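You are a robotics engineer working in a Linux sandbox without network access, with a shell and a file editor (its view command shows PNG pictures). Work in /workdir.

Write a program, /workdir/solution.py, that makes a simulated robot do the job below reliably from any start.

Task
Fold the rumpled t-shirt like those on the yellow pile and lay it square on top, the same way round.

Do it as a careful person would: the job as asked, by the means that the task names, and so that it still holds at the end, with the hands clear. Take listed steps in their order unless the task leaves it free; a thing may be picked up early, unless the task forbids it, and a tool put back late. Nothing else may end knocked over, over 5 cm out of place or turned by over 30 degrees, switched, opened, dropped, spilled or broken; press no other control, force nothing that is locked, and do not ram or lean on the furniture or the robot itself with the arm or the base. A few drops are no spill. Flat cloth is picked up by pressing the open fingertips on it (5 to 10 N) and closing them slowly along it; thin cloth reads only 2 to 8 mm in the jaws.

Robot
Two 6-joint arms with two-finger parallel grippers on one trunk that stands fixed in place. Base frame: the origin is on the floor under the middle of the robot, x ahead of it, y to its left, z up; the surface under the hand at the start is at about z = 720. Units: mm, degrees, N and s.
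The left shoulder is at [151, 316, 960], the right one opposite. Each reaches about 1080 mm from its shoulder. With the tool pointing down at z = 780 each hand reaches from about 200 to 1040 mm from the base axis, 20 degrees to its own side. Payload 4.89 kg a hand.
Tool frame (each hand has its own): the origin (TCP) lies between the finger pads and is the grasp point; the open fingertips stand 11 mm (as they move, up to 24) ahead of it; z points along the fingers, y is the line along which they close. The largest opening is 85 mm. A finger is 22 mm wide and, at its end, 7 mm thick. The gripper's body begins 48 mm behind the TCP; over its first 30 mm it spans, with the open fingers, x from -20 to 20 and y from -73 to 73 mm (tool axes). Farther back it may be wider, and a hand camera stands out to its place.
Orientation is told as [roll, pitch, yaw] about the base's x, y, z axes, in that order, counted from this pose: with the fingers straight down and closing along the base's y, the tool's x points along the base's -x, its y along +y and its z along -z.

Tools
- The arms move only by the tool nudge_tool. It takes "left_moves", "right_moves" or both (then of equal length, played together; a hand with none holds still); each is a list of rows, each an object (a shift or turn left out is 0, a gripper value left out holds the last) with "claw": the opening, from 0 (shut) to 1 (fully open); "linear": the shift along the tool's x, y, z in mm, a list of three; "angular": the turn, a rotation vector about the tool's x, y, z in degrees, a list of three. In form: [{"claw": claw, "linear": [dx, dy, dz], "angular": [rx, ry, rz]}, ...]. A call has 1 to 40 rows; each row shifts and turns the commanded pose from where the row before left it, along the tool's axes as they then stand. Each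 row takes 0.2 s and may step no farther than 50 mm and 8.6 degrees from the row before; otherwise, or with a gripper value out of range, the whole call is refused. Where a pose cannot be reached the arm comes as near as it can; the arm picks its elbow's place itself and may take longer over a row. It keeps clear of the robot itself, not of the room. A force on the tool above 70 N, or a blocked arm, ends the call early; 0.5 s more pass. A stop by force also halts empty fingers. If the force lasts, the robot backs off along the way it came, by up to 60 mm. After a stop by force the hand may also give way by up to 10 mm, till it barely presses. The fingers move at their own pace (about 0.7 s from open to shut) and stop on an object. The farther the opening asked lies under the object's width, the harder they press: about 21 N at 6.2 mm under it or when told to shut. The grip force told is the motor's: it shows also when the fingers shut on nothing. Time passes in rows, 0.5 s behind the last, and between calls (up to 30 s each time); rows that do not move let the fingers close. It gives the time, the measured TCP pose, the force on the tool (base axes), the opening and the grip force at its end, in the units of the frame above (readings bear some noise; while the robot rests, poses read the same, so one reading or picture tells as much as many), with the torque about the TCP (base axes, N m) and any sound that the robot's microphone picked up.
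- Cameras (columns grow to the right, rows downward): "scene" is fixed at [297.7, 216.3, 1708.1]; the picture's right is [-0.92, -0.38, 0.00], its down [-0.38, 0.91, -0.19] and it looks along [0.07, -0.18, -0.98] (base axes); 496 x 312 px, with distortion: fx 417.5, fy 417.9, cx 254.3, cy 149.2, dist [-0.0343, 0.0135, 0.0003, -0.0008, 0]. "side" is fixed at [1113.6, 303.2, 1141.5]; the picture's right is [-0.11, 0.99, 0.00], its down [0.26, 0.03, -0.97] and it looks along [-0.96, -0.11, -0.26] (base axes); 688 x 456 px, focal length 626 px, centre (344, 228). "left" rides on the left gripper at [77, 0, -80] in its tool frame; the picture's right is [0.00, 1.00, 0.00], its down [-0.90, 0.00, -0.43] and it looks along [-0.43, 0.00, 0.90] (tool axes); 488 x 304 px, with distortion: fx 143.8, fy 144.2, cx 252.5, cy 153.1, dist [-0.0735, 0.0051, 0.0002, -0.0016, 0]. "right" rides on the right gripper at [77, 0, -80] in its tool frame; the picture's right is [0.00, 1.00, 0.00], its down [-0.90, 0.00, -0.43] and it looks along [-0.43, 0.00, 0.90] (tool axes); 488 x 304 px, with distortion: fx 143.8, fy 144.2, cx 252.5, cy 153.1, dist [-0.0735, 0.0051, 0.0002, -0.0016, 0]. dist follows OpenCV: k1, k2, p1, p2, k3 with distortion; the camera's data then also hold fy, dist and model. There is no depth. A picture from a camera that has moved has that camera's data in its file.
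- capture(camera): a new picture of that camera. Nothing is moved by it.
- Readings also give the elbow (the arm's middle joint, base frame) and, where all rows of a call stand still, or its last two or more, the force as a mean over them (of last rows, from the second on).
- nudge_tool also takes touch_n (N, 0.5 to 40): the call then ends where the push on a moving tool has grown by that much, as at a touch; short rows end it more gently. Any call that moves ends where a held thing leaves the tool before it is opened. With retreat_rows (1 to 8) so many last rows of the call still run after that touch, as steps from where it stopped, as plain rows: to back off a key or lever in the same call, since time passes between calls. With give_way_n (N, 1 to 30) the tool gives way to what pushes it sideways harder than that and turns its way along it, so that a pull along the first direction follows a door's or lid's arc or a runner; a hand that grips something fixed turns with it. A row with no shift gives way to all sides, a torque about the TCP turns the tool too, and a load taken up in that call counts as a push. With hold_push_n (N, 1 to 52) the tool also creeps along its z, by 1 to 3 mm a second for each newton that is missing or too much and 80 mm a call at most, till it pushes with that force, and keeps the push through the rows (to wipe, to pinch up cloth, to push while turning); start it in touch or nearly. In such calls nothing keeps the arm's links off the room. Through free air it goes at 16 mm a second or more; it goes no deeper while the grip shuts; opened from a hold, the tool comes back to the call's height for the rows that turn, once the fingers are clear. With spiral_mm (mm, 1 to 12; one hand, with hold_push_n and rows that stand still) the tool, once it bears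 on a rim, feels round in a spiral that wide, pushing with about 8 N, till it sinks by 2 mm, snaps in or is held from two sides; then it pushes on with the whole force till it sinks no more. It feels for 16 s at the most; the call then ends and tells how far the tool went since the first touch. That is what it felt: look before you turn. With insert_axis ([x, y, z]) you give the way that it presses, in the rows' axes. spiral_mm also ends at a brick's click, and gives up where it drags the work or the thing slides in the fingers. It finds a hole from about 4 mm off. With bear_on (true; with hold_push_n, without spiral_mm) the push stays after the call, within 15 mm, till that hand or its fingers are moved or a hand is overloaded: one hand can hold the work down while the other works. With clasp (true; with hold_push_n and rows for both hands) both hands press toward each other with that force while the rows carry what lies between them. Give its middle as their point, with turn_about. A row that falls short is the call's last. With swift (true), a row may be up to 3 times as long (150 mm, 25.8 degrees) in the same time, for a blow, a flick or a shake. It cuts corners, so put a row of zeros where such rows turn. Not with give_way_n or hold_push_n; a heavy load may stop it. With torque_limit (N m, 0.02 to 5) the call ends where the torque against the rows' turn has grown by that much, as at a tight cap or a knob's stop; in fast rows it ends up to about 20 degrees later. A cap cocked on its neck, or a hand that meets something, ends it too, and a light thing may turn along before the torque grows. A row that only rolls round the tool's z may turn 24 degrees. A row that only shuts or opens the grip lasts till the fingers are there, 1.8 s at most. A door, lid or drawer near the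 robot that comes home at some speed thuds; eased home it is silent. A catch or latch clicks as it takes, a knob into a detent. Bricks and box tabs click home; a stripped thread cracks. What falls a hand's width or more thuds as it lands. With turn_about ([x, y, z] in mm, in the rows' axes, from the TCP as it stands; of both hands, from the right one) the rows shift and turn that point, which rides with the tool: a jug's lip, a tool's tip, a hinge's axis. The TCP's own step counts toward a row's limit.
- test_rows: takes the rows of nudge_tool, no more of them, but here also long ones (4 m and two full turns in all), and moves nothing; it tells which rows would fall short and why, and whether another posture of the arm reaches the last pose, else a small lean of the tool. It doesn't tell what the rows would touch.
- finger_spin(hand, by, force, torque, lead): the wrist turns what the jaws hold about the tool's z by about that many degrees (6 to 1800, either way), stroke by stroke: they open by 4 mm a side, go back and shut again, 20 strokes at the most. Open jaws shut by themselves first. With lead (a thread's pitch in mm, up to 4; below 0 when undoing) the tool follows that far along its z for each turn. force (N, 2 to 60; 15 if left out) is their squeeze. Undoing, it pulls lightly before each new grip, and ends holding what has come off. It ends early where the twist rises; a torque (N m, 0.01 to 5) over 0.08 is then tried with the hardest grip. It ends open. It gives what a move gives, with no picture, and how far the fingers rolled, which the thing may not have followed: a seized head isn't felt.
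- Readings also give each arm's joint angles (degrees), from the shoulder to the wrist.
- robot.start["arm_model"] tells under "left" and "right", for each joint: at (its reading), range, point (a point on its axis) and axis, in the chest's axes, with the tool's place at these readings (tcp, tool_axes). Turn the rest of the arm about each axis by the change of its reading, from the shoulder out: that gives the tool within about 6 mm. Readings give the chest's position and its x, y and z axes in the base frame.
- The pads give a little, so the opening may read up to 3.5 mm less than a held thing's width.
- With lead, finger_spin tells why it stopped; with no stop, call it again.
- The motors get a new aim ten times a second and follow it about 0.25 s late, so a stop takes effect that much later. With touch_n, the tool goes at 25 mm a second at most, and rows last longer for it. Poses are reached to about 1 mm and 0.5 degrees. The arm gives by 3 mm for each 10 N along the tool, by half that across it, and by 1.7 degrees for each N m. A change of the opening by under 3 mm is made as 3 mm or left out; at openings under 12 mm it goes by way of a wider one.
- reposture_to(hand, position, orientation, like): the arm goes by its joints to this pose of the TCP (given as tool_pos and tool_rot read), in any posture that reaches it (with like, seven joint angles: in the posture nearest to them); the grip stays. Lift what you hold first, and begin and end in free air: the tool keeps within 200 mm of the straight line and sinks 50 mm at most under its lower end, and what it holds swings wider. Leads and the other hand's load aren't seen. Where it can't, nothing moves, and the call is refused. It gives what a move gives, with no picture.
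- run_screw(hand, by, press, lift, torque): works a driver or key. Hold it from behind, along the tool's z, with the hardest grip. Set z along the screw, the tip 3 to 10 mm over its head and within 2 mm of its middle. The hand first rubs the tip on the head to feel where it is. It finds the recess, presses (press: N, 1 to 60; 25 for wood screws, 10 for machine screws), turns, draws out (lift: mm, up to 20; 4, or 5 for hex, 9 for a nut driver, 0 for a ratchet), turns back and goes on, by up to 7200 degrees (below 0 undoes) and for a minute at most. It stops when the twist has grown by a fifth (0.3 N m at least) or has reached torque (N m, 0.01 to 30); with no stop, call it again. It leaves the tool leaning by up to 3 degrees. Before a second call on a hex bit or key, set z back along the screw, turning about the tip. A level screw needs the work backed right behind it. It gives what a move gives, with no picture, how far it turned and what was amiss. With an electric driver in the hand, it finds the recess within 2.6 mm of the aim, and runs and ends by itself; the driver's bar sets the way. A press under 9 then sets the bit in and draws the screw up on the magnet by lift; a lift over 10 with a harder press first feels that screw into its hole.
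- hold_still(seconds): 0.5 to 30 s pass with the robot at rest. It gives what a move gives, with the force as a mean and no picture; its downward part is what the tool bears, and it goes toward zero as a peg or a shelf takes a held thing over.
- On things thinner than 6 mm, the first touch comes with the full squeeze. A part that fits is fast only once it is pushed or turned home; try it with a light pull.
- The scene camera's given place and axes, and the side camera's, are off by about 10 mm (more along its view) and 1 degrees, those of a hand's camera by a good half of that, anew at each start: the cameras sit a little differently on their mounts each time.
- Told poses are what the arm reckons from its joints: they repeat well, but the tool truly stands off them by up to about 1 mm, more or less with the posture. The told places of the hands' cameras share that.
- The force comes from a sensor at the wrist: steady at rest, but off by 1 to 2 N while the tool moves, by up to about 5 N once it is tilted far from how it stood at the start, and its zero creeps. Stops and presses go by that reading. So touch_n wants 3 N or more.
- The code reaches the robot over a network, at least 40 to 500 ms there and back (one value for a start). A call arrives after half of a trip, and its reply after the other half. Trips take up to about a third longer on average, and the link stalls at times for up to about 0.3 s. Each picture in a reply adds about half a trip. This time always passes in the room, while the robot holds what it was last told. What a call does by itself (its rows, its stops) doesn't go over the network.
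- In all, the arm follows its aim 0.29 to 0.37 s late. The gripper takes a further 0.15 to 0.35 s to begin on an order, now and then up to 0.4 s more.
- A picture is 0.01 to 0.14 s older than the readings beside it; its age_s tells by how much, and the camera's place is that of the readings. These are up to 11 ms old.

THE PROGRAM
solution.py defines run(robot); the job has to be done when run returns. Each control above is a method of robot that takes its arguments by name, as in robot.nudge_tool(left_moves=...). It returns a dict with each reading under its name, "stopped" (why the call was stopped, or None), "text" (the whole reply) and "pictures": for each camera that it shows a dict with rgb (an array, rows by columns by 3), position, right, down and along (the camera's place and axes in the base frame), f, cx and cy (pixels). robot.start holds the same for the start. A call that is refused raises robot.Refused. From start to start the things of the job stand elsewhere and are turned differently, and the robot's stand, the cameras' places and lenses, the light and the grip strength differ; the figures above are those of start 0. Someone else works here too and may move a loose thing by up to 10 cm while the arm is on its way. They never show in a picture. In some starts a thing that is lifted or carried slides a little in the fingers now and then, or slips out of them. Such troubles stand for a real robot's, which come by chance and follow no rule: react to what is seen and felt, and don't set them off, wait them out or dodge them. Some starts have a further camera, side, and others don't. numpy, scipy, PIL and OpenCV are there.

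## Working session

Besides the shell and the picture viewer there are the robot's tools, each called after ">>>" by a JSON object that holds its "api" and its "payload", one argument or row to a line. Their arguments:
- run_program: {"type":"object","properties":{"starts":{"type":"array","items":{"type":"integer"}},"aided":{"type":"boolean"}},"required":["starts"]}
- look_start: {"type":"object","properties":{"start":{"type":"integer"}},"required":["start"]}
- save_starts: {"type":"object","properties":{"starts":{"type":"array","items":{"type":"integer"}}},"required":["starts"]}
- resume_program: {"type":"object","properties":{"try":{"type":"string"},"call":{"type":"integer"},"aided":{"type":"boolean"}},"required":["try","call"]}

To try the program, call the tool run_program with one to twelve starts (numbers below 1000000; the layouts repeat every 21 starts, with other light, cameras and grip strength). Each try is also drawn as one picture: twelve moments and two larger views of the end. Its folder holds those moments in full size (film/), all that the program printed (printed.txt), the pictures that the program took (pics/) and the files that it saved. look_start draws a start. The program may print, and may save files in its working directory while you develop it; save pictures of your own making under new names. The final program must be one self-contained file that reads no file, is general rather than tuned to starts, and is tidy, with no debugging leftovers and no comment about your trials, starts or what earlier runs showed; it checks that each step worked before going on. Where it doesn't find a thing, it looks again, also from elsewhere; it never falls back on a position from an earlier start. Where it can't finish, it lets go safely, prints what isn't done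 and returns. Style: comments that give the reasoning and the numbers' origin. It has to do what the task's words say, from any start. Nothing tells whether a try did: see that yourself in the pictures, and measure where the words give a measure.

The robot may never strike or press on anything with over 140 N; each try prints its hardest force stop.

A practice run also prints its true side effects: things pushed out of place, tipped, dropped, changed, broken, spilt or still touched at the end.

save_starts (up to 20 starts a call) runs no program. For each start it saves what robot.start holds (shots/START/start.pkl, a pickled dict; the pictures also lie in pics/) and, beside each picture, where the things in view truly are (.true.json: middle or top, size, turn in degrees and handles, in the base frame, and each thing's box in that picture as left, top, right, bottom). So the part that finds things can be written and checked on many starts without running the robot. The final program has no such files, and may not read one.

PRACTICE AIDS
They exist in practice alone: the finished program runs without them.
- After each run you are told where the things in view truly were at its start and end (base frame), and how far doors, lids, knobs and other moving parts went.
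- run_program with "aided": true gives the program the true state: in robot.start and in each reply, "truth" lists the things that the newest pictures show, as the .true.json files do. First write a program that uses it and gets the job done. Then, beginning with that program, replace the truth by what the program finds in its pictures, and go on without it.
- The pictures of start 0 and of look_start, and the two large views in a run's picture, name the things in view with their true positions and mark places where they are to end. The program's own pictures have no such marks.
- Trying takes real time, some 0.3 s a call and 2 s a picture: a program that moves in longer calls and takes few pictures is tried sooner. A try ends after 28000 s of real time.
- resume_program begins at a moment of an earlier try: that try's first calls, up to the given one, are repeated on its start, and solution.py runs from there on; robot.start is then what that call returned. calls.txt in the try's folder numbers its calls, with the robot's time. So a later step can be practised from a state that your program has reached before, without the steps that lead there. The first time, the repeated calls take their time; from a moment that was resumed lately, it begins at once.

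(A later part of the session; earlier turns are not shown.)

```bash
cd /workdir; sed -n 1,330p src/d_job.py
```

```text
# ---------------------------------------------------------------- the job

TIME_LIMIT = 1500          # seconds; spreading, folding and stacking take 300 to 500
PINCH_Z = TABLE_Z + 4      # the pressing does the last millimetres
SHARED_SPOT = vec(540, 0)  # the middle of what both upright tools reach
BITE = 28                  # a pinch this wide holds well and leaves no lasting roll
BRUSH = 30                 # the way that an opened finger brushes on over a pinched edge
MISSING = "the shirt is neither on the table nor on the pile"


def footprint(*half):
    """Points all along an outline, given by its left half."""
    corners = np.array(half + tuple((u, -v) for u, v in reversed(half)), float)
    return np.concatenate([np.linspace(a, b, 5)[:-1] for a, b in zip(corners, np.roll(corners, -1, 0))])


# The table that the shirt and the hands need in laying it down; u runs from the hands the way they went.
TRAILED = footprint((-20, 20), (-200, 90), (-420, 90), (-490, 40))
WIDE_LAID = footprint((25, 295), (-90, 295), (-200, 190), (-375, 175))
SLEEVES_LAID = footprint((25, 265), (-90, 265), (-200, 175), (-375, 175))
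HEM_LAID = footprint((25, 180), (-150, 175), (-285, 220), (-355, 260), (-415, 170), (-460, 50))


def edge_strokes(hold, stations):
    """Strokes for two hands that pinch an edge at the sides of the frame hold, closing along its u.

    Each station gives the edge's middle, its height, its turn since the pinch and the hands' span.
    """
    return [[Way(at_height(xy + side * span / 2 * leftward(toward(hold.angle + turn)), z), hold.angle + turn - 90)
             for xy, z, turn, span in stations] for side in (1, -1)]


def leant(strokes, direction, angles, shares):
    """The strokes with the fingertips swung one way: by an angle for each stroke, times a share for each waypoint."""
    return [[way._replace(lean=lean_to(direction, angle * share)) for way, share in zip(stroke, shares)]
            for stroke, angle in zip(strokes, angles)]


def part(tracks, first, last=None):
    return {h: track[first:last] for h, track in tracks.items()}


class Job:
    def __init__(self, robot):
        self.hands = Hands(robot)
        self.mounts = {h: np.zeros(6) for h in HANDS}
        self.table = self.pile = self.shirt_at = None
        self.home = None       # the pile's own place, while it is drawn in
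        self.misses = 0        # pinches in a row that took nothing
        self.lays = 0          # tries to spread the shirt since it last hung from one hand

    # ------------------------------------------------------------ looking

    def picture(self, h):
        return remounted(balanced(self.hands.capture(h)), self.mounts[h])

    def viewpoint(self, point, z):
        """The pose that puts a hand's camera over a point, with the fingers out of its way.

        The camera sees from 22 degrees behind the tool's axis to the fingertips
        40 degrees before it; a lean of 10 degrees centres that range.
        """
        return Way(at_height(point + (68, 0), z - 116), 0.0, lean_to(vec(-1, 0), 10), claw=1.0)

    def view_over(self, point, z):
        """A picture from as nearly above a point as the nearer arm allows."""
        h = "left" if point[1] > 0 else "right"
        base = self.hands.arms[h].base[:2]
        outward, distance = unit(point - base), np.linalg.norm(point - base)
        if distance < 740:
            pose = self.viewpoint(base + outward * max(distance, 260), z)
        else:
            # Turned round and leaning outward, the hand carries its camera 36 mm beyond
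            # the fingertips. Stopping 70 mm short keeps the fingers out of the way.
            tip = base + outward * (min(distance - 70, 980) - 36)
            pose = Way(at_height(tip, z - 124), bearing(outward) + 168 * SIDE[h], lean_to(outward, 20), claw=1.0)
        self.hands.travel({h: pose, OTHER[h]: self.hands.parked(OTHER[h])})
        return self.picture(h)

    def views_of_print(self, middle):
        """A view from above, the height of the print there, and how sure that height is."""
        aside = self.view_over(middle + (0, 130), TABLE_Z + 360)
        above = self.view_over(middle, TABLE_Z + 360)
        return (above, *print_height(above, aside, middle))

    def survey(self, ahead=520):
        """Find the table, the cameras' errors, the pile and the rumpled shirt."""
        views = [(h, balanced(self.hands.robot.start["pictures"][h])) for h in HANDS]
        # Other yaws and heights tell a camera's own error from the table's place.
        for x, y, z, yaw in ((40, 250, 1080, 0), (0, 250, 1060, -90), (0, 280, 1060, 70), (0, 230, 940, 0)):
            self.hands.travel({h: Way(vec(ahead + x, y * SIDE[h], z), yaw * SIDE[h], claw=1.0) for h in HANDS})
            views += [(h, balanced(self.hands.capture(h))) for h in HANDS]
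        self.table = Table([view for _, view in views])
        self.mounts = self.table.calibrate(views)
        # Display boards, 285 mm higher than the table, stand 40 mm behind its back edge. With the
        # table end-on that edge is under the left arm, whose forearm needs 70 mm to pass.
        x0, y0, x1, y1 = self.table.edges
        self.hands.arms["left"].fence = y1 - 30 if x1 - x0 > y1 - y0 else np.inf
        # Fingers and arms hide parts of each view, so the views vote; 40 mm is half a heap's height.
        tops = [top_view(remounted(view, self.mounts[h]), TABLE_Z + 40) for h, view in views]
        cloth, table = (sum(test(top).astype(int) for top in tops) for test in (is_cloth, is_table))
        things = patches(opened((cloth > table) & (self.table.inset_of(GRID) > 0), 15), 120 * 120)
        self.pile = self.find_pile(things)
        middles = [GRID[thing].mean(0) for thing in things]
        self.shirt_at = next((m for m in middles if self.pile.distance(m) > 0), SHARED_SPOT)

    def find_pile(self, things):
        """Look closely at each patch of cloth, the squarest first, till one is a printed pile."""
        def squareness(thing):
            return thing.sum() * CELL ** 2 / np.prod(cv2.minAreaRect(GRID[thing].astype(np.float32))[1])

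        for thing in sorted(things, key=squareness, reverse=True):
            middle = GRID[thing].mean(0)
            view, top, agreement = self.views_of_print(middle)
            pile = measure_pile(view, middle, top) if agreement > 0.6 else None
            if pile:
                return pile
        raise Setback("no pile in sight")

    def check_pile(self):
        """Measure the pile anew, as someone may have moved it."""
        for _ in range(3):
            near = self.pile.frame.origin
            pile = measure_pile(self.view_over(near, TABLE_Z + 360), near, self.pile.top)
            if not pile:
                return self.survey()
            self.pile = pile
            if np.linalg.norm(pile.frame.origin - near) < 30:
                return

    def clearance(self, points):
        """How far points lie from the table's edges, and from the pile and the fence, which an arm must pass."""
        fence = self.hands.arms["left"].fence - 70 - points[..., 1]
        return np.min([self.table.inset_of(points), self.pile.distance(points) - 20, fence], 0)

    def loose_cloth(self, view, least_area, z=CLOTH_Z):
        image = top_view(view, z)
        mask = opened(is_cloth(image), 3) & (self.table.inset_of(GRID) > 0) & ~self.pile.cover(view)
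        return [Outline(patch, image) for patch in patches(mask, least_area)]

    def look(self, height=510, z=CLOTH_Z):
        """The shirt's outline from straight above; if it is not where it was, look all over the table."""
        middle = self.table.corners().mean(0)
        for spot in [self.shirt_at] + [middle + (corner - middle) / 2 for corner in self.table.corners()]:
            for _ in range(3):
                found = self.loose_cloth(self.view_over(spot, TABLE_Z + height), 80 * 80, z)
                if not found:
                    break
                self.shirt_at = (found[0].hull.min(0) + found[0].hull.max(0)) / 2
                if (abs(self.shirt_at - spot) < (45, 120)).all():
                    break
                spot = self.shirt_at
            if found:
                return found[0]
        raise Lost("no loose shirt in sight")

    def place(self, outline, angle, leeway=20, near=SHARED_SPOT):
        """A frame, turned about as asked, in which the outline lies on free table near a spot."""
        middles = near + np.mgrid[-120:121:10, -300:301:10].reshape(2, -1).T
        centre = (outline.min(0) + outline.max(0)) / 2
        best, best_score = None, -np.inf
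        for turn in range(-leeway, leeway + 1, 5):
            axes = Frame((0, 0), angle + turn)
            offsets = (outline - centre) @ np.array([axes.u, axes.v])
            free = self.clearance(middles[:, None] + offsets).min(1)
            scores = np.minimum(free, 45) - 0.8 * abs(turn) - 0.001 * (((middles - near) * (2, 1)) ** 2).sum(1)
            if scores.max() > best_score:
                best, best_score = Frame(middles[scores.argmax()] - axes.point(*centre), axes.angle), scores.max()
        return best

    # ------------------------------------------------------------ pinching

    def bite(self):
        """The width of the next pinch: wider after each miss."""
        return BITE + 8 * self.misses

    def inset(self):
        """How far inside an edge to pinch, so that the outer finger stands just on it."""
        return self.bite() / 2 + 2

    def take(self, choices, extra_width=0):
        """Pinch at the start of the best of several sets of strokes; gives the tracks that follow."""
        tracks, margin = self.hands.assign(choices)
        if margin < 5:
            raise Setback("the arms cannot reach the shirt")
        try:
            self.hands.pinch({h: track[0] for h, track in tracks.items()}, self.bite() + extra_width)
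        except Miss:
            self.misses = min(self.misses + 1, 3)
            raise
        self.misses = 0
        return part(tracks, 1)

    def take_tip(self, shirt, tip, pointing):
        """Pinch a tip of cloth with a free hand, the fingers on either side of it if they can be.

        The cloth may lie thick there, and a thick pinch slips unless it is 40 mm wide.
        """
        spot = at_height(shirt.inside(tip, self.bite()), PINCH_Z)
        self.take([[[Way(spot, pointing + turn)]] for turn in (0, 30, -30, 60, -60)], 16)

    def insist(self, step, *arguments):
        """Do a step that looks and then pinches; after a miss, look and pinch again."""
        for _ in range(2):
            try:
                return step(*arguments)
            except Miss:
                pass
        return step(*arguments)

    # ------------------------------------------------------------ spreading the shirt

    def flatten(self):
        """Work the shirt till it lies flat on its face with its collar towards the robot."""
        while self.hands.state["t"] < TIME_LIMIT:
            if self.hands.held:
                self.stretch_out()
            shirt = self.look()
            hem = shirt.hem()
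            if hem and shirt.is_spread(hem) and not shirt.is_face_up(hem) and abs(wrap(hem.angle - 180)) < 45:
                return hem
            # It takes one lay by the sleeves and two by the hem. Many more mean a misread outline.
            self.lays += 1
            if hem and self.lays < 8:
                corners = [shirt.corner(hem, -1, side, self.inset(), 16) for side in (1, -1)]
                self.lay_by_hem(shirt, corners, shirt.is_face_up(hem), 0)
            elif self.lays < 4 + self.misses and (corners := shirt.hem_corners()):
                # Which face is up does not show yet, so assume the one that saves a turn.
                self.lay_by_hem(shirt, corners, sum(corners)[0] / 2 < shirt.middle[0], 14)
            elif self.lays < 2 + self.misses and (sleeves := shirt.sleeves()):
                self.lay_by_sleeves(shirt, sleeves)
            else:
                self.take_by_an_end(shirt)
        raise Setback("the shirt is not spread out")

    def take_by_an_end(self, shirt):
        """Pinch a rumpled shirt where it sticks out most, and where there is room for the hand.

        If it lies stretched between two ends, those have been tried, so take what is farthest from both.
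        """
        a, b = shirt.ends()
        if np.linalg.norm(b - a) > BODY_LENGTH - 30:
            scores = abs((shirt.hull - a) @ leftward(unit(b - a)))
        else:
            scores = np.linalg.norm(shirt.hull - shirt.middle, axis=1)
        scores += 4 * np.minimum(self.clearance(shirt.hull), 50)
        scores -= np.maximum(np.linalg.norm(shirt.hull - SHARED_SPOT, axis=1) - 300, 0)
        tip = shirt.hull[scores.argmax()]
        self.take_tip(shirt, tip, bearing(tip - shirt.middle))

    def stretch_out(self):
        """From any hold, get two far ends of the shirt and lay it down by them.

        What hangs lowest is what lies farthest along the cloth. Taking that with
        the other hand, again and again, leads to both sleeves or to a sleeve and
        the opposite hem corner: the only pairs that stretch beyond the sleeves' span.
        """
        hands, self.lays = self.hands, 0
        goal = self.place(WIDE_LAID, 0, 15)
        hang = goal.point(-400, 0)
        for _ in range(6):
            holder, = hands.held
            lane = self.place(TRAILED, 90 * SIDE[holder], 30)
            self.trail(holder, lane)
            self.insist(self.take_trailing_end, OTHER[holder], lane)
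            span = min(hands.span(), SLEEVE_SPAN - 20)
            hands.move({h: [hands.shifted(h, z=max(0, 860 - hands.at[h].tip[2])),
                            Way(at_height(hang + SIDE[h] * span / 2 * goal.v, TABLE_Z + 385), -90 * SIDE[h])]
                        for h in HANDS})
            if hands.tauten(DIAGONAL - 10) > SLEEVE_SPAN + 10:
                return self.lay(goal, 330)
            # With the hands near each other, the end that is let go falls clear of the pile.
            hands.move(hands.spaced(280))
            hands.release([holder], 50 * SIDE[holder] * goal.v, 60, 20)
        raise Setback("no two far ends found")

    def trail(self, holder, lane):
        """Let the shirt hang from one hand and trail its end along the lane, under the other's camera."""
        hands, free = self.hands, OTHER[holder]
        yaw, landing = -45 * SIDE[holder], lane.point(-440, 0)
        # Swinging far out over the fence would bring the shoulder against it.
        away = hands.parked(free)._replace(tip=vec(330, SIDE[free] * min(620, hands.arms[free].fence + 70), 1160))
        self.shirt_at = lane.point(-220, 0)
        hands.move({holder: [hands.shifted(holder, z=max(0, 950 - hands.at[holder].tip[2])),
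                             Way(at_height(self.shirt_at, TABLE_Z + 470), yaw),
                             Way(at_height(landing, TABLE_Z + DIAGONAL + 15), yaw),
                             Way(at_height(lane.origin, TABLE_Z + 220), yaw)],
                    free: [hands.parked(free), away, away, self.viewpoint(landing, TABLE_Z + 380)]})

    def take_trailing_end(self, h, lane):
        if self.misses:
            self.hands.travel({h: self.viewpoint(lane.point(-440, 0), TABLE_Z + 380)})
        for shirt in self.loose_cloth(self.picture(h), 40 * 40):
            tip = shirt.farthest(-lane.u)
            if abs(lane.local(tip)[1]) < 200 and lane.local(tip)[0] < -100:
                return self.take_tip(shirt, tip, lane.angle + 180)
        raise Setback("the shirt's end is not in sight")

    def lay(self, goal, length):
        """Lay the hanging shirt down, drawing the held edge to the goal and a little beyond its own length."""
        hands = self.hands
        middle = (hands.at["left"].tip + hands.at["right"].tip) / 2
        # The hands start off level, so that the lowest end trails as it touches down.
        stations = [middle + at_height(100 * goal.u, -80), at_height(goal.origin, TABLE_Z + 6)]
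        hands.move({h: [way._replace(tip=way.tip - middle + stations[0]), Way(way.tip - middle + stations[1], way.yaw)]
                    for h, way in hands.at.items()})
        hands.release(HANDS, BRUSH * goal.u)
        self.shirt_at = goal.point(-length / 2, 0)

    def relay(self, shirt, grips, length, outline, directions, extra_width, limit):
        """Lift the shirt by two points and lay it down anew, in the first of the ways that the arms can do.

        A direction is the way the hands go in laying, and whether that turns the shirt over.
        """
        middle, span = (grips[0] + grips[1]) / 2, np.linalg.norm(grips[0] - grips[1])
        normal = leftward(unit(grips[0] - grips[1]))
        hold = Frame(middle, bearing(normal * np.sign((middle - shirt.middle) @ normal)))
        for angle, over in directions:
            # Half a turn would cross the arms.
            if abs(wrap(angle + 180 * over - hold.angle)) > 140:
                continue
            goal = self.place(outline, angle)
            turn = wrap(goal.angle + 180 * over - hold.angle)
            hang, top = goal.point(-length - 40, 0), length + 15
            stations = [(middle, PINCH_Z, 0, span)]
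            stations += [(middle + (hang - middle) * way, TABLE_Z + top * rise, turn * turned, span - 6)
                         for way, rise, turned in ((0.3, 0.45, 0), (0.55, 0.75, 1 / 3), (0.8, 0.95, 2 / 3), (1, 1, 1))]
            stations += [(hang, TABLE_Z + top, turn, limit), (goal.origin, PINCH_Z, turn, limit)]
```

```bash
cd /workdir; sed -n 330,620p src/d_job.py; cat dev/var.py dev/wrap.py dev/resume.py dev/exp.py
```

```text
            stations += [(hang, TABLE_Z + top, turn, limit), (goal.origin, PINCH_Z, turn, limit)]
            # Where the shirt hangs to one side, the nearer wrist has to lean away from the other arm.
            outward = toward(180 + wrap(goal.angle) / 2)
            choices = [leant(edge_strokes(hold, stations), outward, leans, (0, 0, 0.4, 0.8, 1, 1, 0))
                       for leans in ((0, 0), (25, 0), (0, 25), (45, 0), (0, 45))]
            if self.hands.assign(choices)[1] > SAFE_MARGIN:
                self.hands.move(part(self.take(choices, extra_width), 0, -2))
                self.hands.tauten(limit)
                return self.lay(goal, length)
        self.take_by_an_end(shirt)

    def lay_by_sleeves(self, shirt, sleeves):
        """Hanging from its sleeves the body falls open. Turning it over lets the collar flop on top."""
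        body = bearing(shirt.middle - (sleeves[0] + sleeves[1]) / 2)
        angles = sorted((0, 180, 90, -90), key=lambda a: abs(wrap(a - body)) + 40 * (a % 180 != 0))
        self.relay(shirt, sleeves, 370, SLEEVES_LAID, [(a, True) for a in angles[:2]], 20, SLEEVE_SPAN + 10)

    def lay_by_hem(self, shirt, corners, face_up, extra_width):
        """Hanging from its hem the shirt spreads fully; it may need a quarter turn on the way.

        The sleeves come to lie out when the shirt is turned over, so a quarter turn should end face up.
        """
        directions = [(0, face_up)] + [(angle, over) for over in (not face_up, face_up) for angle in (90, -90)]
        self.relay(shirt, corners, BODY_LENGTH - 15, HEM_LAID, directions, extra_width, BODY_WIDTH + 10)

    # ------------------------------------------------------------ folding

    def fold(self, grips, direction, distances):
        """Carry the pinched places over by their distances, on arcs low enough not to pull the rest along."""
        strokes = []
        for grip, distance in zip(grips, distances):
            stroke = [Way(at_height(grip, PINCH_Z), bearing(direction) - 90)]
            for phase in np.linspace(0, np.pi, 7)[1:]:
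                xy = grip + direction * distance * (1 - np.cos(phase)) / 2
                z = TABLE_Z + 10 * phase / np.pi + 0.375 * distance * np.sin(phase)
                stroke.append(stroke[0]._replace(tip=at_height(xy, z)))
            strokes.append(stroke)
        self.hands.move(self.take([strokes]), step=35)
        self.hands.release(HANDS, BRUSH * direction)

    def fold_side(self, frame, side):
        """Fold one side in by its hem corner and its sleeve; the frame lies at the middle of the hem."""
        shirt = self.look()
        line = self.pile.width / 2 - 4      # the last fold presses the sides out a little
        if side < 0:
            # The second fold runs parallel to where the first one really is.
            edge, crookedness = shirt.side_edge(frame, 1)
            if crookedness > 15 or abs(frame.local(edge.point(240, 0))[1] - line) > 22:
                raise Setback("the first side is not folded straight")
            frame = Frame(edge.point(0, -line), edge.angle)
        grips = [shirt.corner(frame, -1, side, 18, self.inset()),
                 shirt.inside(shirt.farthest(side * frame.v + 0.6 * frame.u), 17 + self.bite())]
        self.fold(grips, -side * frame.v, [2 * (side * frame.local(grip)[1] - line) for grip in grips])

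    def fold_in_half(self, angle):
        """Bring the hem up to the collar."""
        shirt = self.look()
        strip = fit_box(shirt.points, Frame(shirt.middle, angle), CLOTH_Z)
        frame = strip.frame
        u, v = frame.local(shirt.hull).T
        if (strip.length < BODY_LENGTH - 45 or abs(strip.width - self.pile.width) > 22
                or abs(v).max() > strip.width / 2 + 17):
            raise Setback("the sides are not folded to the pile's width")
        grips = [shirt.corner(frame, -1, side, self.inset(), 24) for side in (1, -1)]
        # The collar's points stand 18 mm above the back of the neck.
        self.fold(grips, frame.u, [u.max() - 18 - strip.length / 2 - 2 * frame.local(grip)[0] for grip in grips])
        self.shirt_at = frame.point(strip.length / 4, 0)

    # ------------------------------------------------------------ onto the pile

    def sledge(self):
        """The pile's frame, turned so that its u points away from the side by which it is moved."""
        frame = self.pile.frame
        return Frame(frame.origin, frame.angle - 90 * round(self.home.angle / 90))

    def slide_pile(self, goal, behind, z, **options):
        """Set the open fingertips down so far behind the pile's middle, and steer it to a point.

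        Like a sledge it follows an arc along its own axis; two fingers hold it on one of 200 mm radius.
        """
        hands, start = self.hands, self.sledge()
        h = "left" if self.home.origin[1] > 0 else "right"
        chord = goal - start.origin
        sharpest = np.degrees(np.linalg.norm(chord) / 200)
        turn = np.clip(wrap(2 * (bearing(chord) - start.angle)), -sharpest, sharpest)

        def way(t, back=0, rise=0):
            middle = start.origin + t * chord - np.radians(turn) / 2 * t * (1 - t) * leftward(chord)
            frame = Frame(middle, start.angle + t * turn)
            # The lean keeps the hand's body off the pile, and lengthens the reach.
            return Way(at_height(frame.point(-behind - back, 0), z + rise), frame.angle, lean_to(frame.u, 30), 1.0)

        gap = 30 * (z < self.pile.top)
        hands.travel({h: way(0, gap + 30, 120), OTHER[h]: hands.parked(OTHER[h])})
        hands.move({h: [way(0, gap)]}, step=25)
        hands.move({h: [way(0)._replace(rows=4)] + [way(t) for t in np.linspace(0, 1, 9)[1:]]}, step=7, **options)
        hands.move({h: [way(1, 50, 130)]})
        self.pile.frame = Frame(goal, self.pile.frame.angle + turn)

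    def reach_pile(self):
        """Find the pile as it lies now. If two hands cannot get over it side by side, draw it in and turn it."""
        self.check_pile()
        for _ in range(3):
            frame = self.pile.frame
            # 310 mm beyond the folded shirt's middle leaves room for a hand between the two.
            way = frame.origin[0] - self.shirt_at[0] - 310
            if frame.origin[0] < 700 or way < 35:
                return
            self.home = self.home or frame
            heading = toward(self.sledge().angle + (np.clip(frame.angle, -45, 45) - frame.angle) / 2)
            # Pressed together, its shirts stick to the fingers and to each other better than to the table.
            self.slide_pile(frame.origin - heading * way / heading[0], 50, self.pile.top, hold_push_n=9)
            self.check_pile()

    def return_pile(self):
        """Push the pile back by its lowest shirt, which carries the rest and spares the top one."""
        pile = self.pile
        for pushes in range(4):
            points = self.pile_outline()
            pile.frame = fit_box(points, Frame(points.mean(0), pile.frame.angle), pile.top).frame
            rest = self.sledge().local(self.home.origin)
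            if rest[0] < 20 or pushes == 3:
                break
            # Open fingertips are 13 mm shorter than shut ones, so these pass 4 mm over the table.
            self.slide_pile(self.home.origin, -self.sledge().local(points)[:, 0].min(), TABLE_Z - 2)
        if np.linalg.norm(rest) > 45 or abs(wrap(pile.frame.angle - self.home.angle)) > 27:
            raise Setback("the pile is not back in its place")
        self.home = None

    def pile_outline(self, view=None):
        """The points of the pile and of whatever lies on it."""
        pile = self.pile
        points = cloth_near(view or self.view_over(pile.frame.origin, TABLE_Z + 360), pile.frame.origin, pile.top + 14)
        if points is None:
            raise Setback("the pile is not where it was")
        return points

    def stack(self, angle):
        """Lift the packet by its foot, hang it over the pile's collar edge and lower it face up."""
        pile = self.pile
        shirt = self.look(330, TABLE_Z + 14)
        packet = fit_box(shirt.points, Frame(shirt.middle, angle), TABLE_Z + 28)
        if max(abs(packet.length - pile.length), abs(packet.width - pile.width), packet.distance(shirt.hull).max()) > 21:
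            raise Setback("the folded shirt is not square")
        # The pinch has to be deep enough to keep both halves, or the sides unroll as it hangs.
        bite = self.bite() + 12
        grips = [shirt.corner(packet.frame, -1, side, bite / 2 + 1, 22) for side in (1, -1)]
        middle, span = (grips[0] + grips[1]) / 2, np.linalg.norm(grips[0] - grips[1])
        hold = Frame(middle, packet.frame.angle + 180)
        goal = Frame(pile.frame.origin, pile.frame.angle + 180)
        turn = wrap(pile.frame.angle - hold.angle)
        hanging = packet.length - bite + 22
        high = pile.top + hanging + 20
        stations = [(middle, PINCH_Z + 3, 0, span), (hold.point(-0.3 * hanging, 0), TABLE_Z + 0.6 * hanging, 0, span),
                    (hold.point(-0.7 * hanging, 0), high, 0, span), (goal.point(-pile.length / 2 - 25, 0), high, turn, span)]
        # The hands swing about the collar's edge, with 35 mm of slack at first so that it stays put.
        for slant in (97, 75, 55, 35, 15, 0):
            u, z = (hanging - 35 * min(1, slant / 55)) * toward(slant)
            stations.append((goal.point(u - packet.length / 2 - 17, 0), pile.top + z + 20, turn, span))
        # Close to the robot the wrists may have to lean away from it, the left one first.
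        choices = []
        for leans in ((0, 0), (15, 0), (22, 15), (30, 30)):
            # Upright, the opened fingers brush the foot outward as they rise; leaning they would drag it.
            foot = stations[-1][0] + 22 * (1 - leans[0] / 30) * goal.u
            leaving = [(xy, pile.top + z, turn, span) for xy, z in ((foot, 42), (foot, 70), (pile.frame.origin, 130))]
            strokes = edge_strokes(hold, stations + leaving)
            choices.append(leant(strokes, goal.u, leans, np.interp(range(len(strokes[0])), (4, 7), (0, 1))))
        tracks = self.take(choices, 12)
        self.hands.move(part(tracks, 0, 3), step=40)
        self.hands.move(part(tracks, 3, -3), step=25)
        self.hands.let_go(part(tracks, -3))

    def fault_on_pile(self):
        """What is wrong with the shirt on the pile, or None."""
        pile = self.pile
        view, height, agreement = self.views_of_print(pile.frame.origin)
        emblem, match = find_print(view, height, pile.frame, pile.frame.angle + np.arange(-16, 17, 2))
        along, across = pile.frame.local(emblem.origin) - pile.emblem
        # How far the outline passes the pile's on each side; the ten outermost cells may be noise.
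        local = np.sort(pile.frame.local(self.pile_outline(view)), 0)
        (foot, right), (collar, left) = (-local[10], local[-10]) - vec(pile.length, pile.width) / 2
        self.seen = (height - pile.top, agreement, match, along, across, wrap(emblem.angle - pile.frame.angle), collar, foot, left, right)
        if agreement > 0.6 and match > 0.7 and height < pile.top + 8:
            return MISSING
        if agreement < 0.6 or match < 0.65 or height > pile.top + 48:
            return "the shirt does not lie smooth and face up on the pile"
        # The task allows 25 mm. The pile's length was measured without its collar's points, and
        # on a shirt that lies square the print is some 20 mm nearer to the collar than on the pile's.
        if (max(collar - 8, foot, left, right, left + right - 4, abs(along - 20), abs(across)) > 23
                or abs(wrap(emblem.angle - pile.frame.angle)) > 14):
            return "the shirt does not lie square on the pile"
        return None

    def take_off_pile(self):
        """Pinch the shirt in the middle and lift it straight up, lest it drag the pile's top one along."""
        hands, pile = self.hands, self.pile
        middle = self.pile_outline().mean(0)
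        # Pressed together, a folded shirt is under 14 mm thick.
        self.take([[[Way(at_height(middle, pile.top + 14), pile.frame.angle + turn)]] for turn in (90, 0)], 14)
        holder, = hands.held
        hands.move({holder: [hands.shifted(holder, z=440)]})

    # ------------------------------------------------------------ the whole

    def recover(self):
        """After a setback keep the shirt in one hand if it is in the air, else let it go."""
        hands = self.hands
        raised = [h for h in hands.held if hands.has_cloth(h) and hands.at[h].tip[2] > TABLE_Z + 110]
        hands.held = set(sorted(raised, key=lambda h: self.clearance(hands.at[h].tip[:2]))[-1:])
        hands.send({h: [{"claw": 0.5}] for h in HANDS if h not in hands.held})
        with suppress(Setback):
            hands.back_off()
        hands.held = set(filter(hands.has_cloth, hands.held))

    def put_down(self):
        """Lower a shirt that hangs from one hand onto the free middle of the table."""
        hands = self.hands
        for holder in list(hands.held):
            lane = self.place(TRAILED, 90 * SIDE[holder], 30)
            self.shirt_at = lane.point(-220, 0)
            track = [hands.shifted(holder, z=max(0, 950 - hands.at[holder].tip[2]))]
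            track += [Way(at_height(lane.point(u, 0), TABLE_Z + z), -45 * SIDE[holder])
                      for u, z in ((-280, DIAGONAL - 100), (-160, 50))]
            with suppress(Setback):
                hands.move({holder: track, OTHER[holder]: [hands.parked(OTHER[holder])]})
                hands.release([holder])

    def attempt(self):
        """Spread, fold and stack the shirt; gives what is wrong with it then, or None."""
        try:
            if self.home:
                # Spreading needs the whole table, but first make sure that the shirt is not on the pile.
                self.put_down()
                self.look()
                self.return_pile()
            hem = self.flatten()
        except Lost:
            return self.fault_on_pile()
        for side in (1, -1):
            self.insist(self.fold_side, hem, side)
        self.insist(self.fold_in_half, hem.angle)
        self.reach_pile()
        self.insist(self.stack, hem.angle)
        return self.fault_on_pile()

    def work(self):
        """Gives what is left undone, or None."""
        fault, setbacks = "the shirt is not folded", 0
        while self.hands.state["t"] < TIME_LIMIT and setbacks < 15 and self.hands.bumps < 3:
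            try:
                if not self.pile:
                    # Each further survey looks from elsewhere.
                    self.survey(520 + 90 * (setbacks % 3))
                fault = self.attempt()
                if not fault or fault == MISSING or self.hands.state["t"] > TIME_LIMIT - 450:
                    break
                self.insist(self.take_off_pile)
            except Setback as trouble:
                repeated, fault, setbacks = fault == str(trouble), str(trouble), setbacks + 1
                self.recover()
                if repeated:
                    self.put_down()
        return fault

    def leave(self):
        """Empty the hands, put the pile back where it was, and draw the arms away."""
        self.put_down()
        for _ in range(3):
            try:
                if self.home:
                    self.return_pile()
                return self.hands.travel({h: self.hands.parked(h) for h in HANDS})
            except Setback:
                self.recover()


def run(robot):
    job = Job(robot)
    fault = job.work()
    job.leave()
    if job.home:
        print("Not done: the pile is not back in its place")
    print("Not done: " + fault if fault else "The shirt lies folded on the pile.")

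DEV_LIMIT=950
SCAN=True
FRESH=None
REDO=(1,6,10)


# ======================= development wrapper =======================
import time as _time, pickle as _pickle, sys as _sys, traceback as _tb
_LOG=open('log.txt','a')
def log(*a): print(*a,file=_LOG,flush=True)
def _stack():
    f=_sys._getframe(2); names=[]
    while f:
        n=f.f_code.co_name
        if f.f_code.co_filename==_stack.__code__.co_filename and n not in('run','_run','send','<listcomp>','<dictcomp>','capture','picture','<lambda>','call','traced','<module>'): names.append(n)
        f=f.f_back
    return names[::-1]
def _i(a): return str(np.round(a).astype(int).tolist()).replace(' ','')
class Spy:
    def __init__(s,r):
        s.r=r; s.start=r.start; s.Refused=r.Refused; s.n=0; s.t0=_time.time(); s.truth=r.start.get('truth') or []; s.o=r.start; s.job=None
    def shirt(s):
        for t in s.truth:
            if t['name']=='tour t-shirt': return t
    def nudge_tool(s,**k):
        o=s.r.nudge_tool(**k); s.n+=1; s.o=o
        n=max(len(k.get(h+'_moves',[])) for h in HANDS)
        log(f"#{s.n} {'.'.join(_stack()[-3:])}[{n}] t={o['t']} w={_time.time()-s.t0:.0f}",(o.get('stopped') or '')[:60],*[f"{h[0]}:{_i(o[h+'_tool_pos'])}{_i(o[h+'_tool_rot'])} o{o[h+'_opening']} F{_i(o[h+'_contact_force'])}" for h in HANDS if h+'_moves' in k])
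        extra=[l[:200] for l in o['text'].split('\n') if not l.startswith(('stop','t:','left_','right_','chest','left joints','right joints','taken'))]
        if extra: log('    !!',extra)
        return o
    def capture(s,camera,tag=None):
        o=s.r.capture(camera=camera); s.n+=1; s.truth=o.get('truth') or []
        st=[n for n in _stack() if n not in('view_over','look','views_of_print','insist')]; tag=tag or (st[-1] if st else 'end'); t=s.shirt()
        log(f'#{s.n} LOOK {camera} {tag}',_i(np.array(t['own_corners']+[t['neck']])) if t else '',t['lies_open'] if t else '',t['top_z'] if t else '')
        p=o['pictures'][camera]
        _pickle.dump(dict(p=remounted(balanced(p),s.job.mounts[camera]) if camera in HANDS else p,truth=s.truth,table=s.job.table and (s.job.table.angle,s.job.table.edges),pile=s.job.pile and (s.job.pile.frame.origin,s.job.pile.frame.angle,s.job.pile.length,s.job.pile.width,s.job.pile.top),mounts=s.job.mounts),open(f'look_{s.n:03d}_{tag}_{camera}.pkl','wb'))
        return o
def _trace(cls,name,fmt=None):
    f=getattr(cls,name)
    def traced(self,*a,**k):
        try: r=f(self,*a,**k)
        except Setback as e:
            log(f'  <{name}> SETBACK',e); raise
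        if fmt: log(f'  <{name}>',fmt(self,r,*a))
        return r
    setattr(cls,name,traced)
_trace(Hands,'tauten',lambda s,r,*a:round(r))
_trace(Hands,'pinch')
_trace(Hands,'move')
_trace(Hands,'assign',lambda s,r,*a:(round(r[1]) if r[0] else None,r[0] and {h:(_i(t[0].tip),round(t[0].yaw),_i(t[-1].tip)) for h,t in r[0].items()}))
_trace(Job,'survey',lambda s,r,*a:(round(s.table.angle,1),_i(s.table.edges),{h:np.round(m,1).tolist() for h,m in s.mounts.items()},'pile',_i(s.pile.frame.origin),round(s.pile.frame.angle,1),round(s.pile.length),round(s.pile.width),s.pile.top))
_trace(Job,'place',lambda s,r,*a:(_i(r.origin),round(r.angle)))
_trace(Outline,'hem',lambda s,r:r and (_i(r.origin),round(r.angle,1),'spread',s.is_spread(r),'up',s.is_face_up(r),'ink',s.print_area,'area',s.area))
_trace(Outline,'sleeves',lambda s,r:r and _i(r))
_trace(Outline,'hem_corners',lambda s,r:r and _i(r))
_trace(Outline,'side_edge',lambda s,r,f,*a:(np.round(f.local(np.array([r[0].point(30,0),r[0].point(400,0)]))[:,1]).tolist(),round(r[1])))
_trace(Job,'check_pile',lambda s,r:(_i(s.pile.frame.origin),round(s.pile.frame.angle,1),round(s.pile.length),round(s.pile.width),s.pile.top,_i(s.pile.emblem)))
_trace(Job,'fault_on_pile',lambda s,r:(r,'h,agree,match,along,across,angle,collar,foot,left,right',np.round(s.seen,2).tolist()))
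for _n in('slide_pile','return_pile','take_off_pile','fold_side','fold_in_half','stack','flatten','stretch_out','take'): _trace(Job,_n)
_fit=fit_box
def fit_box(points,frame,top):
    b=_fit(points,frame,top); l=b.frame.local(points); us=np.linspace(-b.length/2+25,b.length/2-45,4)
    log('  <box>',_i(b.frame.origin),round(b.frame.angle,1),round(b.length),round(b.width),'out',round(b.distance(points).max()),'widths',_i(np.nan_to_num(edge_profile(l,1,1,us)-edge_profile(l,1,-1,us))))
    return b
_HEAPS={374:0,443:1,391:2,361:3,527:4,449:5,413:6,353:7,467:8,375:9,363:10,399:11,394:12,400:13,370:14,423:15,397:16,373:17,421:18,478:19,479:20}
_run=run
def _piles(spy): log('PILE',[(_i(x['centre']),x['yaw']) for x in spy.truth if x['name'].startswith('folded')])
def run(robot):
    global TIME_LIMIT
    spy=Spy(robot); t=spy.shirt()
    layout=t and _HEAPS.get(int(round(t['centre'][0])))
    log('layout',layout); TIME_LIMIT=DEV_LIMIT
    init=Job.__init__
    def _init(self,r): init(self,r); spy.job=self
    Job.__init__=_init
    fault=Job.fault_on_pile; redone=[]
    def _fault(self):
        r=fault(self); print(round(spy.o['t']),r,np.round(self.seen,2).tolist()); _piles(spy)
        if layout in REDO and not r and not redone: redone.append(1); return 'forced redo'
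        if SCAN: scan(self,spy,self.pile.frame.origin,790)
        return r
    Job.fault_on_pile=_fault
    try:
        if FRESH and layout in (4,8): FRESH(Job(spy),spy)
        else: _run(spy)
    except Exception:
        log(_tb.format_exc()); print(_tb.format_exc()[-400:])

_full=run
def run(robot):
    if robot.start['t']<1: return _full(robot)
    st=STATES[min(STATES,key=lambda t:abs(t-robot.start['t']))]
    spy=Spy(robot); spy.start=dict(robot.start)
    log('resumed',st['name'],robot.start['t'],list(robot.start))
    if 'arm_model' not in spy.start:
        spy.start['arm_model']={h:{'point':[[60,420*SIDE[h],0]]} for h in HANDS}; spy.start['chest position']=[0,0,960]
    job=spy.job=Job(spy)
    job.table=Table.__new__(Table); job.table.angle,job.table.edges=st['table'][0],vec(*st['table'][1])
    job.pile=Folded(Frame(*st['pile'][:2]),*st['pile'][2:]); job.pile.emblem=vec(-20,8); job.mounts={h:vec(*m) for h,m in st['mounts'].items()}
    job.shirt_at=vec(*st['shirt'])
    try: experiment(job,spy,st['name'])
    except Exception: log(_tb.format_exc()); print(_tb.format_exc()[-600:])
def peek(spy,tag,cam='side'):
    try: spy.capture(cam,tag)
    except Exception as e: log('no',cam,e)
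def finish(job,spy):
    job.fault_on_pile(); print(np.round(job.seen,2).tolist())
    log('PILE',[(_i(x['centre']),x['yaw']) for x in spy.truth if x['name'].startswith('folded')])
    peek(spy,'end')
def low_views(job,spy,frame,z,h='right'):
    job.hands.travel({h:Way(at_height(frame.point(30,190),z+15),frame.angle+90,lean_to(-frame.v,55),claw=1.)}); spy.capture(h,'low')
def pat(job,spy,spots,z,force=8):
    hands=job.hands
    for s in spots:
        hands.travel({h:w._replace(tip=at_height(w.tip,z+50)) for h,w in s.items()})
        hands.move({h:[w._replace(tip=at_height(w.tip,z))] for h,w in s.items()})
        hands.send({h:[{}]*2 for h in s},hold_push_n=force)
        for h in s: hands.at[h]=hands.at[h]._replace(tip=hands.tip(h))
        hands.move({h:[hands.shifted(h,z=50)] for h in s})
def scan(job,spy,middle,z,tag='scan'):
    h='left' if middle[1]>0 else 'right'
    if middle[0]>700: return
    for d in ((-25,85),(10,0),(-25,-85)):
        job.hands.travel({h:job.viewpoint(middle+d,z+275),OTHER[h]:job.hands.parked(OTHER[h])}); spy.capture(h,tag)

def experiment(job,spy,name): pass
def far_test(job,spy):
    job.survey(); _piles(spy)
    job.shirt_at=vec(470,-70)
    sp=Job.slide_pile
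    def _sp(self,*a,**k):
        sp(self,*a,**k); spy.capture('right','slid'); _piles(spy); log('expected',_i(self.pile.frame.origin),round(self.pile.frame.angle)); peek(spy,'slid','scene')
    Job.slide_pile=_sp
    job.reach_pile(); _piles(spy)
    job.return_pile(); _piles(spy)
    job.leave()
def fence_test(job,spy):
    job.survey(); H=job.hands; f=H.arms['left'].fence
    H.travel({h:H.parked(h) for h in HANDS})
    P=[(330,f+70,1160,0),(608,205,984,0),(540,230,824,0),(540,230,730,0),(540,230,730,-90),(540,230,730,60),(315,225,1105,-90),(415,225,1025,-90),(715,225,730,-90),(715,270,730,-90),(745,270,800,-90),
       (380,f-40,1060,0),(400,200,824,0),(400,200,730,0),(350,250,730,0),(350,250,730,-90),(350,60,730,-90),(600,260,730,-45),(830,150,730,-90),(830,250,730,-90),(860,250,800,-90),(860,180,1200,-90),(380,f-40,1060,0)]
    for x,y,z,yaw in P:
        try: H.move({'left':[Way(vec(x,y,z),yaw,claw=.4)]},step=25)
        except Setback as e: log('FAILED at',x,y,z,yaw); H.move({'left':[H.shifted('left',(0,-80),120)]})
    job.leave()
```

```bash
cd /workdir; cat sumlog.py; cat v.py; ls -d runs/021_*; python3 sumlog.py runs/021_start109 | cut -c1-220 | head -150
```

```text
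import sys,re
for f in sys.argv[1:]:
    out=[];last=None;t=0;n=0
    for l in open(f+'/log.txt'):
        m=re.match(r'#(\d+) (\S+)\[\d+\] t=([\d.]+)',l)
        if m: t=int(float(m[3]));n=m[1]
        x=None
        if '<tauten>' in l: x='T'+l.split()[1]
        elif 'SETBACK' in l: x=f'!{n}@{t}:'+l.split('SETBACK')[1].strip()[:70]
        elif '<hem> (' in l: x='HEM(%s,%s)'%('S' if re.search(r"'spread', (np\.)?True",l) else '-','up' if re.search(r"'up', (np\.)?True",l) else 'dn')+f'@{t}'
        elif '<sleeves> [' in l: x='SL'
        elif '<sleeves> None' in l: x='?'
        elif 'LOOK' in l and l.split()[3] not in('flatten','survey','find_pile','take_lowest'): x=l.split()[3]
        if x and x!=last: out.append(x)
        if x: last=x
    print(f.split('start')[1],' '.join(out)[:700],f'END@{t}')
# usage: v.py out cols scale mode files...   mode: o (ortho) | raw | z (zoom on shirt) | p (zoom on pile)
import sys,pickle,cv2,numpy as np
exec(''.join(open('/workdir/src/'+f).read() for f in('a_head.py','b_arm.py','c_eye.py')))
from mont import mont
out,cols,scale,mode=sys.argv[1],int(sys.argv[2]),float(sys.argv[3]),sys.argv[4]
ims=[];labs=[]
for f in sys.argv[5:]:
    d=pickle.load(open(f,'rb'));p=d['p']
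    t=[x for x in d.get('truth') or [] if x['name']=='tour t-shirt']
    pts=np.array(t[0]['own_corners']+[t[0]['neck']]) if t else []
    if mode=='raw':
        im=p['rgb'][...,::-1].copy(); uv=project(p,pts) if len(pts) else []
    else:
        z=722;c=vec(560,20);r=(380,480);res=2
        if mode=='z': c=vec(*t[0]['centre'][:2]) if t else c; r=(290,290); res=1.5
        if mode=='p': c=d['pile'][0]; r=(190,190); res=1; z=790
        X,Y=np.meshgrid(np.arange(c[0]+r[0],c[0]-r[0],-res),np.arange(c[1]+r[1],c[1]-r[1],-res),indexing='ij')
        im=top_view(p,z,np.stack([X,Y],-1)).clip(0,255).astype(np.uint8)[...,::-1].copy()
        px=lambda q:((Y[0,0]-q[1])/res,(X[0,0]-q[0])/res)
        uv=[px(q) for q in pts]
        if mode=='p':
            P=Folded(Frame(*d['pile'][:2]),*d['pile'][2:]); cv2.polylines(im,[np.array([px(q) for q in P.corners()],np.int32)],True,(0,0,255),1)
    for q,n in zip(uv,'HHSSN'): cv2.putText(im,n,(int(q[0])-4,int(q[1])+4),0,0.4,(255,0,0),1)
    ims.append(im);labs.append(f.replace('runs/','').replace('start','s').replace('.pkl','').replace('look_','').replace('_left','').replace('_right',''))
cv2.imwrite(out,mont(ims,cols,scale,labs))
runs/021_start106
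runs/021_start107
runs/021_start109
runs/021_start111
runs/021_start112
runs/021_start113
runs/021_start115
runs/021_start118
runs/021_start130
runs/021_start134
runs/021_start151
runs/021_start155
109 ? take_trailing_end T451 take_trailing_end T551 SL T446 HEM(-,up)@154 T341 HEM(S,up)@185 T339 HEM(S,up)@221 T352 HEM(S,dn)@255 fold_side fold_in_half check_pile stack !121@378:stopped in row 4 (right hand): the held 
```

```bash
cd /workdir; sed -i 's/\[:700\]/[:2500]/' sumlog.py; for s in 109 151 155 130 134 113 118; do python3 sumlog.py runs/021_start$s; echo; done
```

```text
109 ? take_trailing_end T451 take_trailing_end T551 SL T446 HEM(-,up)@154 T341 HEM(S,up)@185 T339 HEM(S,up)@221 T352 HEM(S,dn)@255 fold_side fold_in_half check_pile stack !121@378:stopped in row 4 (right hand): the held thing left the tool; the comma attempt pile_outline take_trailing_end !146@463:stopped in row 2 (right hand): the held thing left the tool; the comma TSETBACK !146@463:stopped in row 2 (right hand): the held thing left the tool; the comma take_trailing_end T564 SL T524 HEM(-,up)@533 !172@548:stopped in row 5 (right hand): the held thing left the tool; the comma take_trailing_end T564 SL T524 HEM(-,up)@621 T352 HEM(S,dn)@650 fold_side fold_in_half check_pile stack fault_on_pile pile_outline END@827

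151 ? take_trailing_end T476 take_trailing_end T446 take_trailing_end T455 take_trailing_end T444 take_trailing_end T445 take_trailing_end T484 !81@248:no two far ends found take_trailing_end T479 take_trailing_end T492 take_trailing_end T510 take_trailing_end T552 T325 HEM(-,up)@423 T324 HEM(S,up)@460 T341 HEM(S,dn)@494 fold_side fold_in_half check_pile stack !193@609:stopped in row 6 (right hand): the held thing left the tool; the comma attempt pile_outline take_trailing_end T330 take_trailing_end T522 take_trailing_end T554 SL T524 HEM(-,up)@808 T354 HEM(S,dn)@840 fold_side fold_in_half check_pile stack fault_on_pile pile_outline END@1041

155 ? take_trailing_end T464 take_trailing_end T510 take_trailing_end T541 SL T453 T310 T318 take_trailing_end T456 take_trailing_end T512 take_trailing_end T522 take_trailing_end T494 take_trailing_end T500 take_trailing_end !151@439:stopped in row 3 (right hand): the held thing left the tool; the comma TSETBACK !151@439:stopped in row 3 (right hand): the held thing left the tool; the comma take_trailing_end T492 take_trailing_end T498 take_trailing_end !180@532:stopped in row 2 (right hand): the held thing left the tool; the comma TSETBACK !180@532:stopped in row 2 (right hand): the held thing left the tool; the comma take_trailing_end !189@565:the cloth has left a hand TSETBACK !189@565:the cloth has left a hand take_trailing_end T482 take_trailing_end T490 take_trailing_end T472 take_trailing_end T465 take_trailing_end T485 take_trailing_end T486 !251@761:no two far ends found take_trailing_end T485 take_trailing_end T482 take_trailing_end T479 take_trailing_end T489 take_trailing_end T509 take_trailing_end T510 !313@943:no two far ends found END@957

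130 ? take_trailing_end T516 take_trailing_end T503 take_trailing_end T522 take_trailing_end T513 take_trailing_end T511 take_trailing_end T514 !81@220:no two far ends found take_trailing_end T536 T341 HEM(-,dn)@299 T337 HEM(-,dn)@334 T347 HEM(-,dn)@367 T352 HEM(-,dn)@399 T350 HEM(-,dn)@430 T352 HEM(-,dn)@462 T345 HEM(-,dn)@496 take_trailing_end !177@536:the cloth has left a hand TSETBACK !177@536:the cloth has left a hand take_trailing_end T488 take_trailing_end T533 SL T434 T328 HEM(-,up)@681 T344 HEM(-,up)@720 T347 HEM(-,dn)@747 T345 HEM(-,dn)@779 T348 HEM(-,dn)@811 T349 HEM(-,dn)@842 take_trailing_end !283@878:stopped in row 2 (left hand): the held thing left the tool; the comman TSETBACK !283@878:stopped in row 2 (left hand): the held thing left the tool; the comman take_trailing_end T367 take_trailing_end T357 take_trailing_end T415 take_trailing_end T467 take_trailing_end T488 take_trailing_end T520 !345@1085:no two far ends found END@1099

134 ? take_trailing_end T470 take_trailing_end T480 take_trailing_end T477 take_trailing_end T474 take_trailing_end T495 take_trailing_end T538 T326 T310 HEM(S,up)@355 T305 HEM(S,up)@396 T315 HEM(S,dn)@428 fold_side fold_in_half check_pile stack fault_on_pile pile_outline END@594

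113 ? take_trailing_end T479 take_trailing_end T452 take_trailing_end !47@138:stopped in row 7 (left hand): the held thing left the tool; the comman take_trailing_end T460 take_trailing_end T481 take_trailing_end T540 T330 take_trailing_end T461 take_trailing_end T456 take_trailing_end T550 ? take_trailing_end T532 T289 take_trailing_end T436 take_trailing_end T502 take_trailing_end T551 T343 HEM(S,up)@655 T340 HEM(S,up)@691 T351 HEM(S,dn)@723 fold_side fold_in_half check_pile stack fault_on_pile pile_outline END@910

118 ? take_trailing_end T449 take_trailing_end T483 take_trailing_end T534 HEM(-,dn)@144 T340 HEM(S,up)@177 T350 HEM(S,dn)@210 fold_side fold_in_half !88@256:the sides are not folded to the pile's width take_trailing_end T412 take_trailing_end T477 take_trailing_end T484 !126@370:stopped in row 2 (right hand): the held thing left the tool; the comma ? take_trailing_end T524 take_trailing_end T462 take_trailing_end T526 T289 T316 HEM(S,dn)@571 fold_side !197@593:the first side is not folded straight take_trailing_end T429 take_trailing_end T495 take_trailing_end T565 SL T525 HEM(-,up)@741 T348 HEM(S,dn)@771 fold_side fold_in_half check_pile stack fault_on_pile scan END@883
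```

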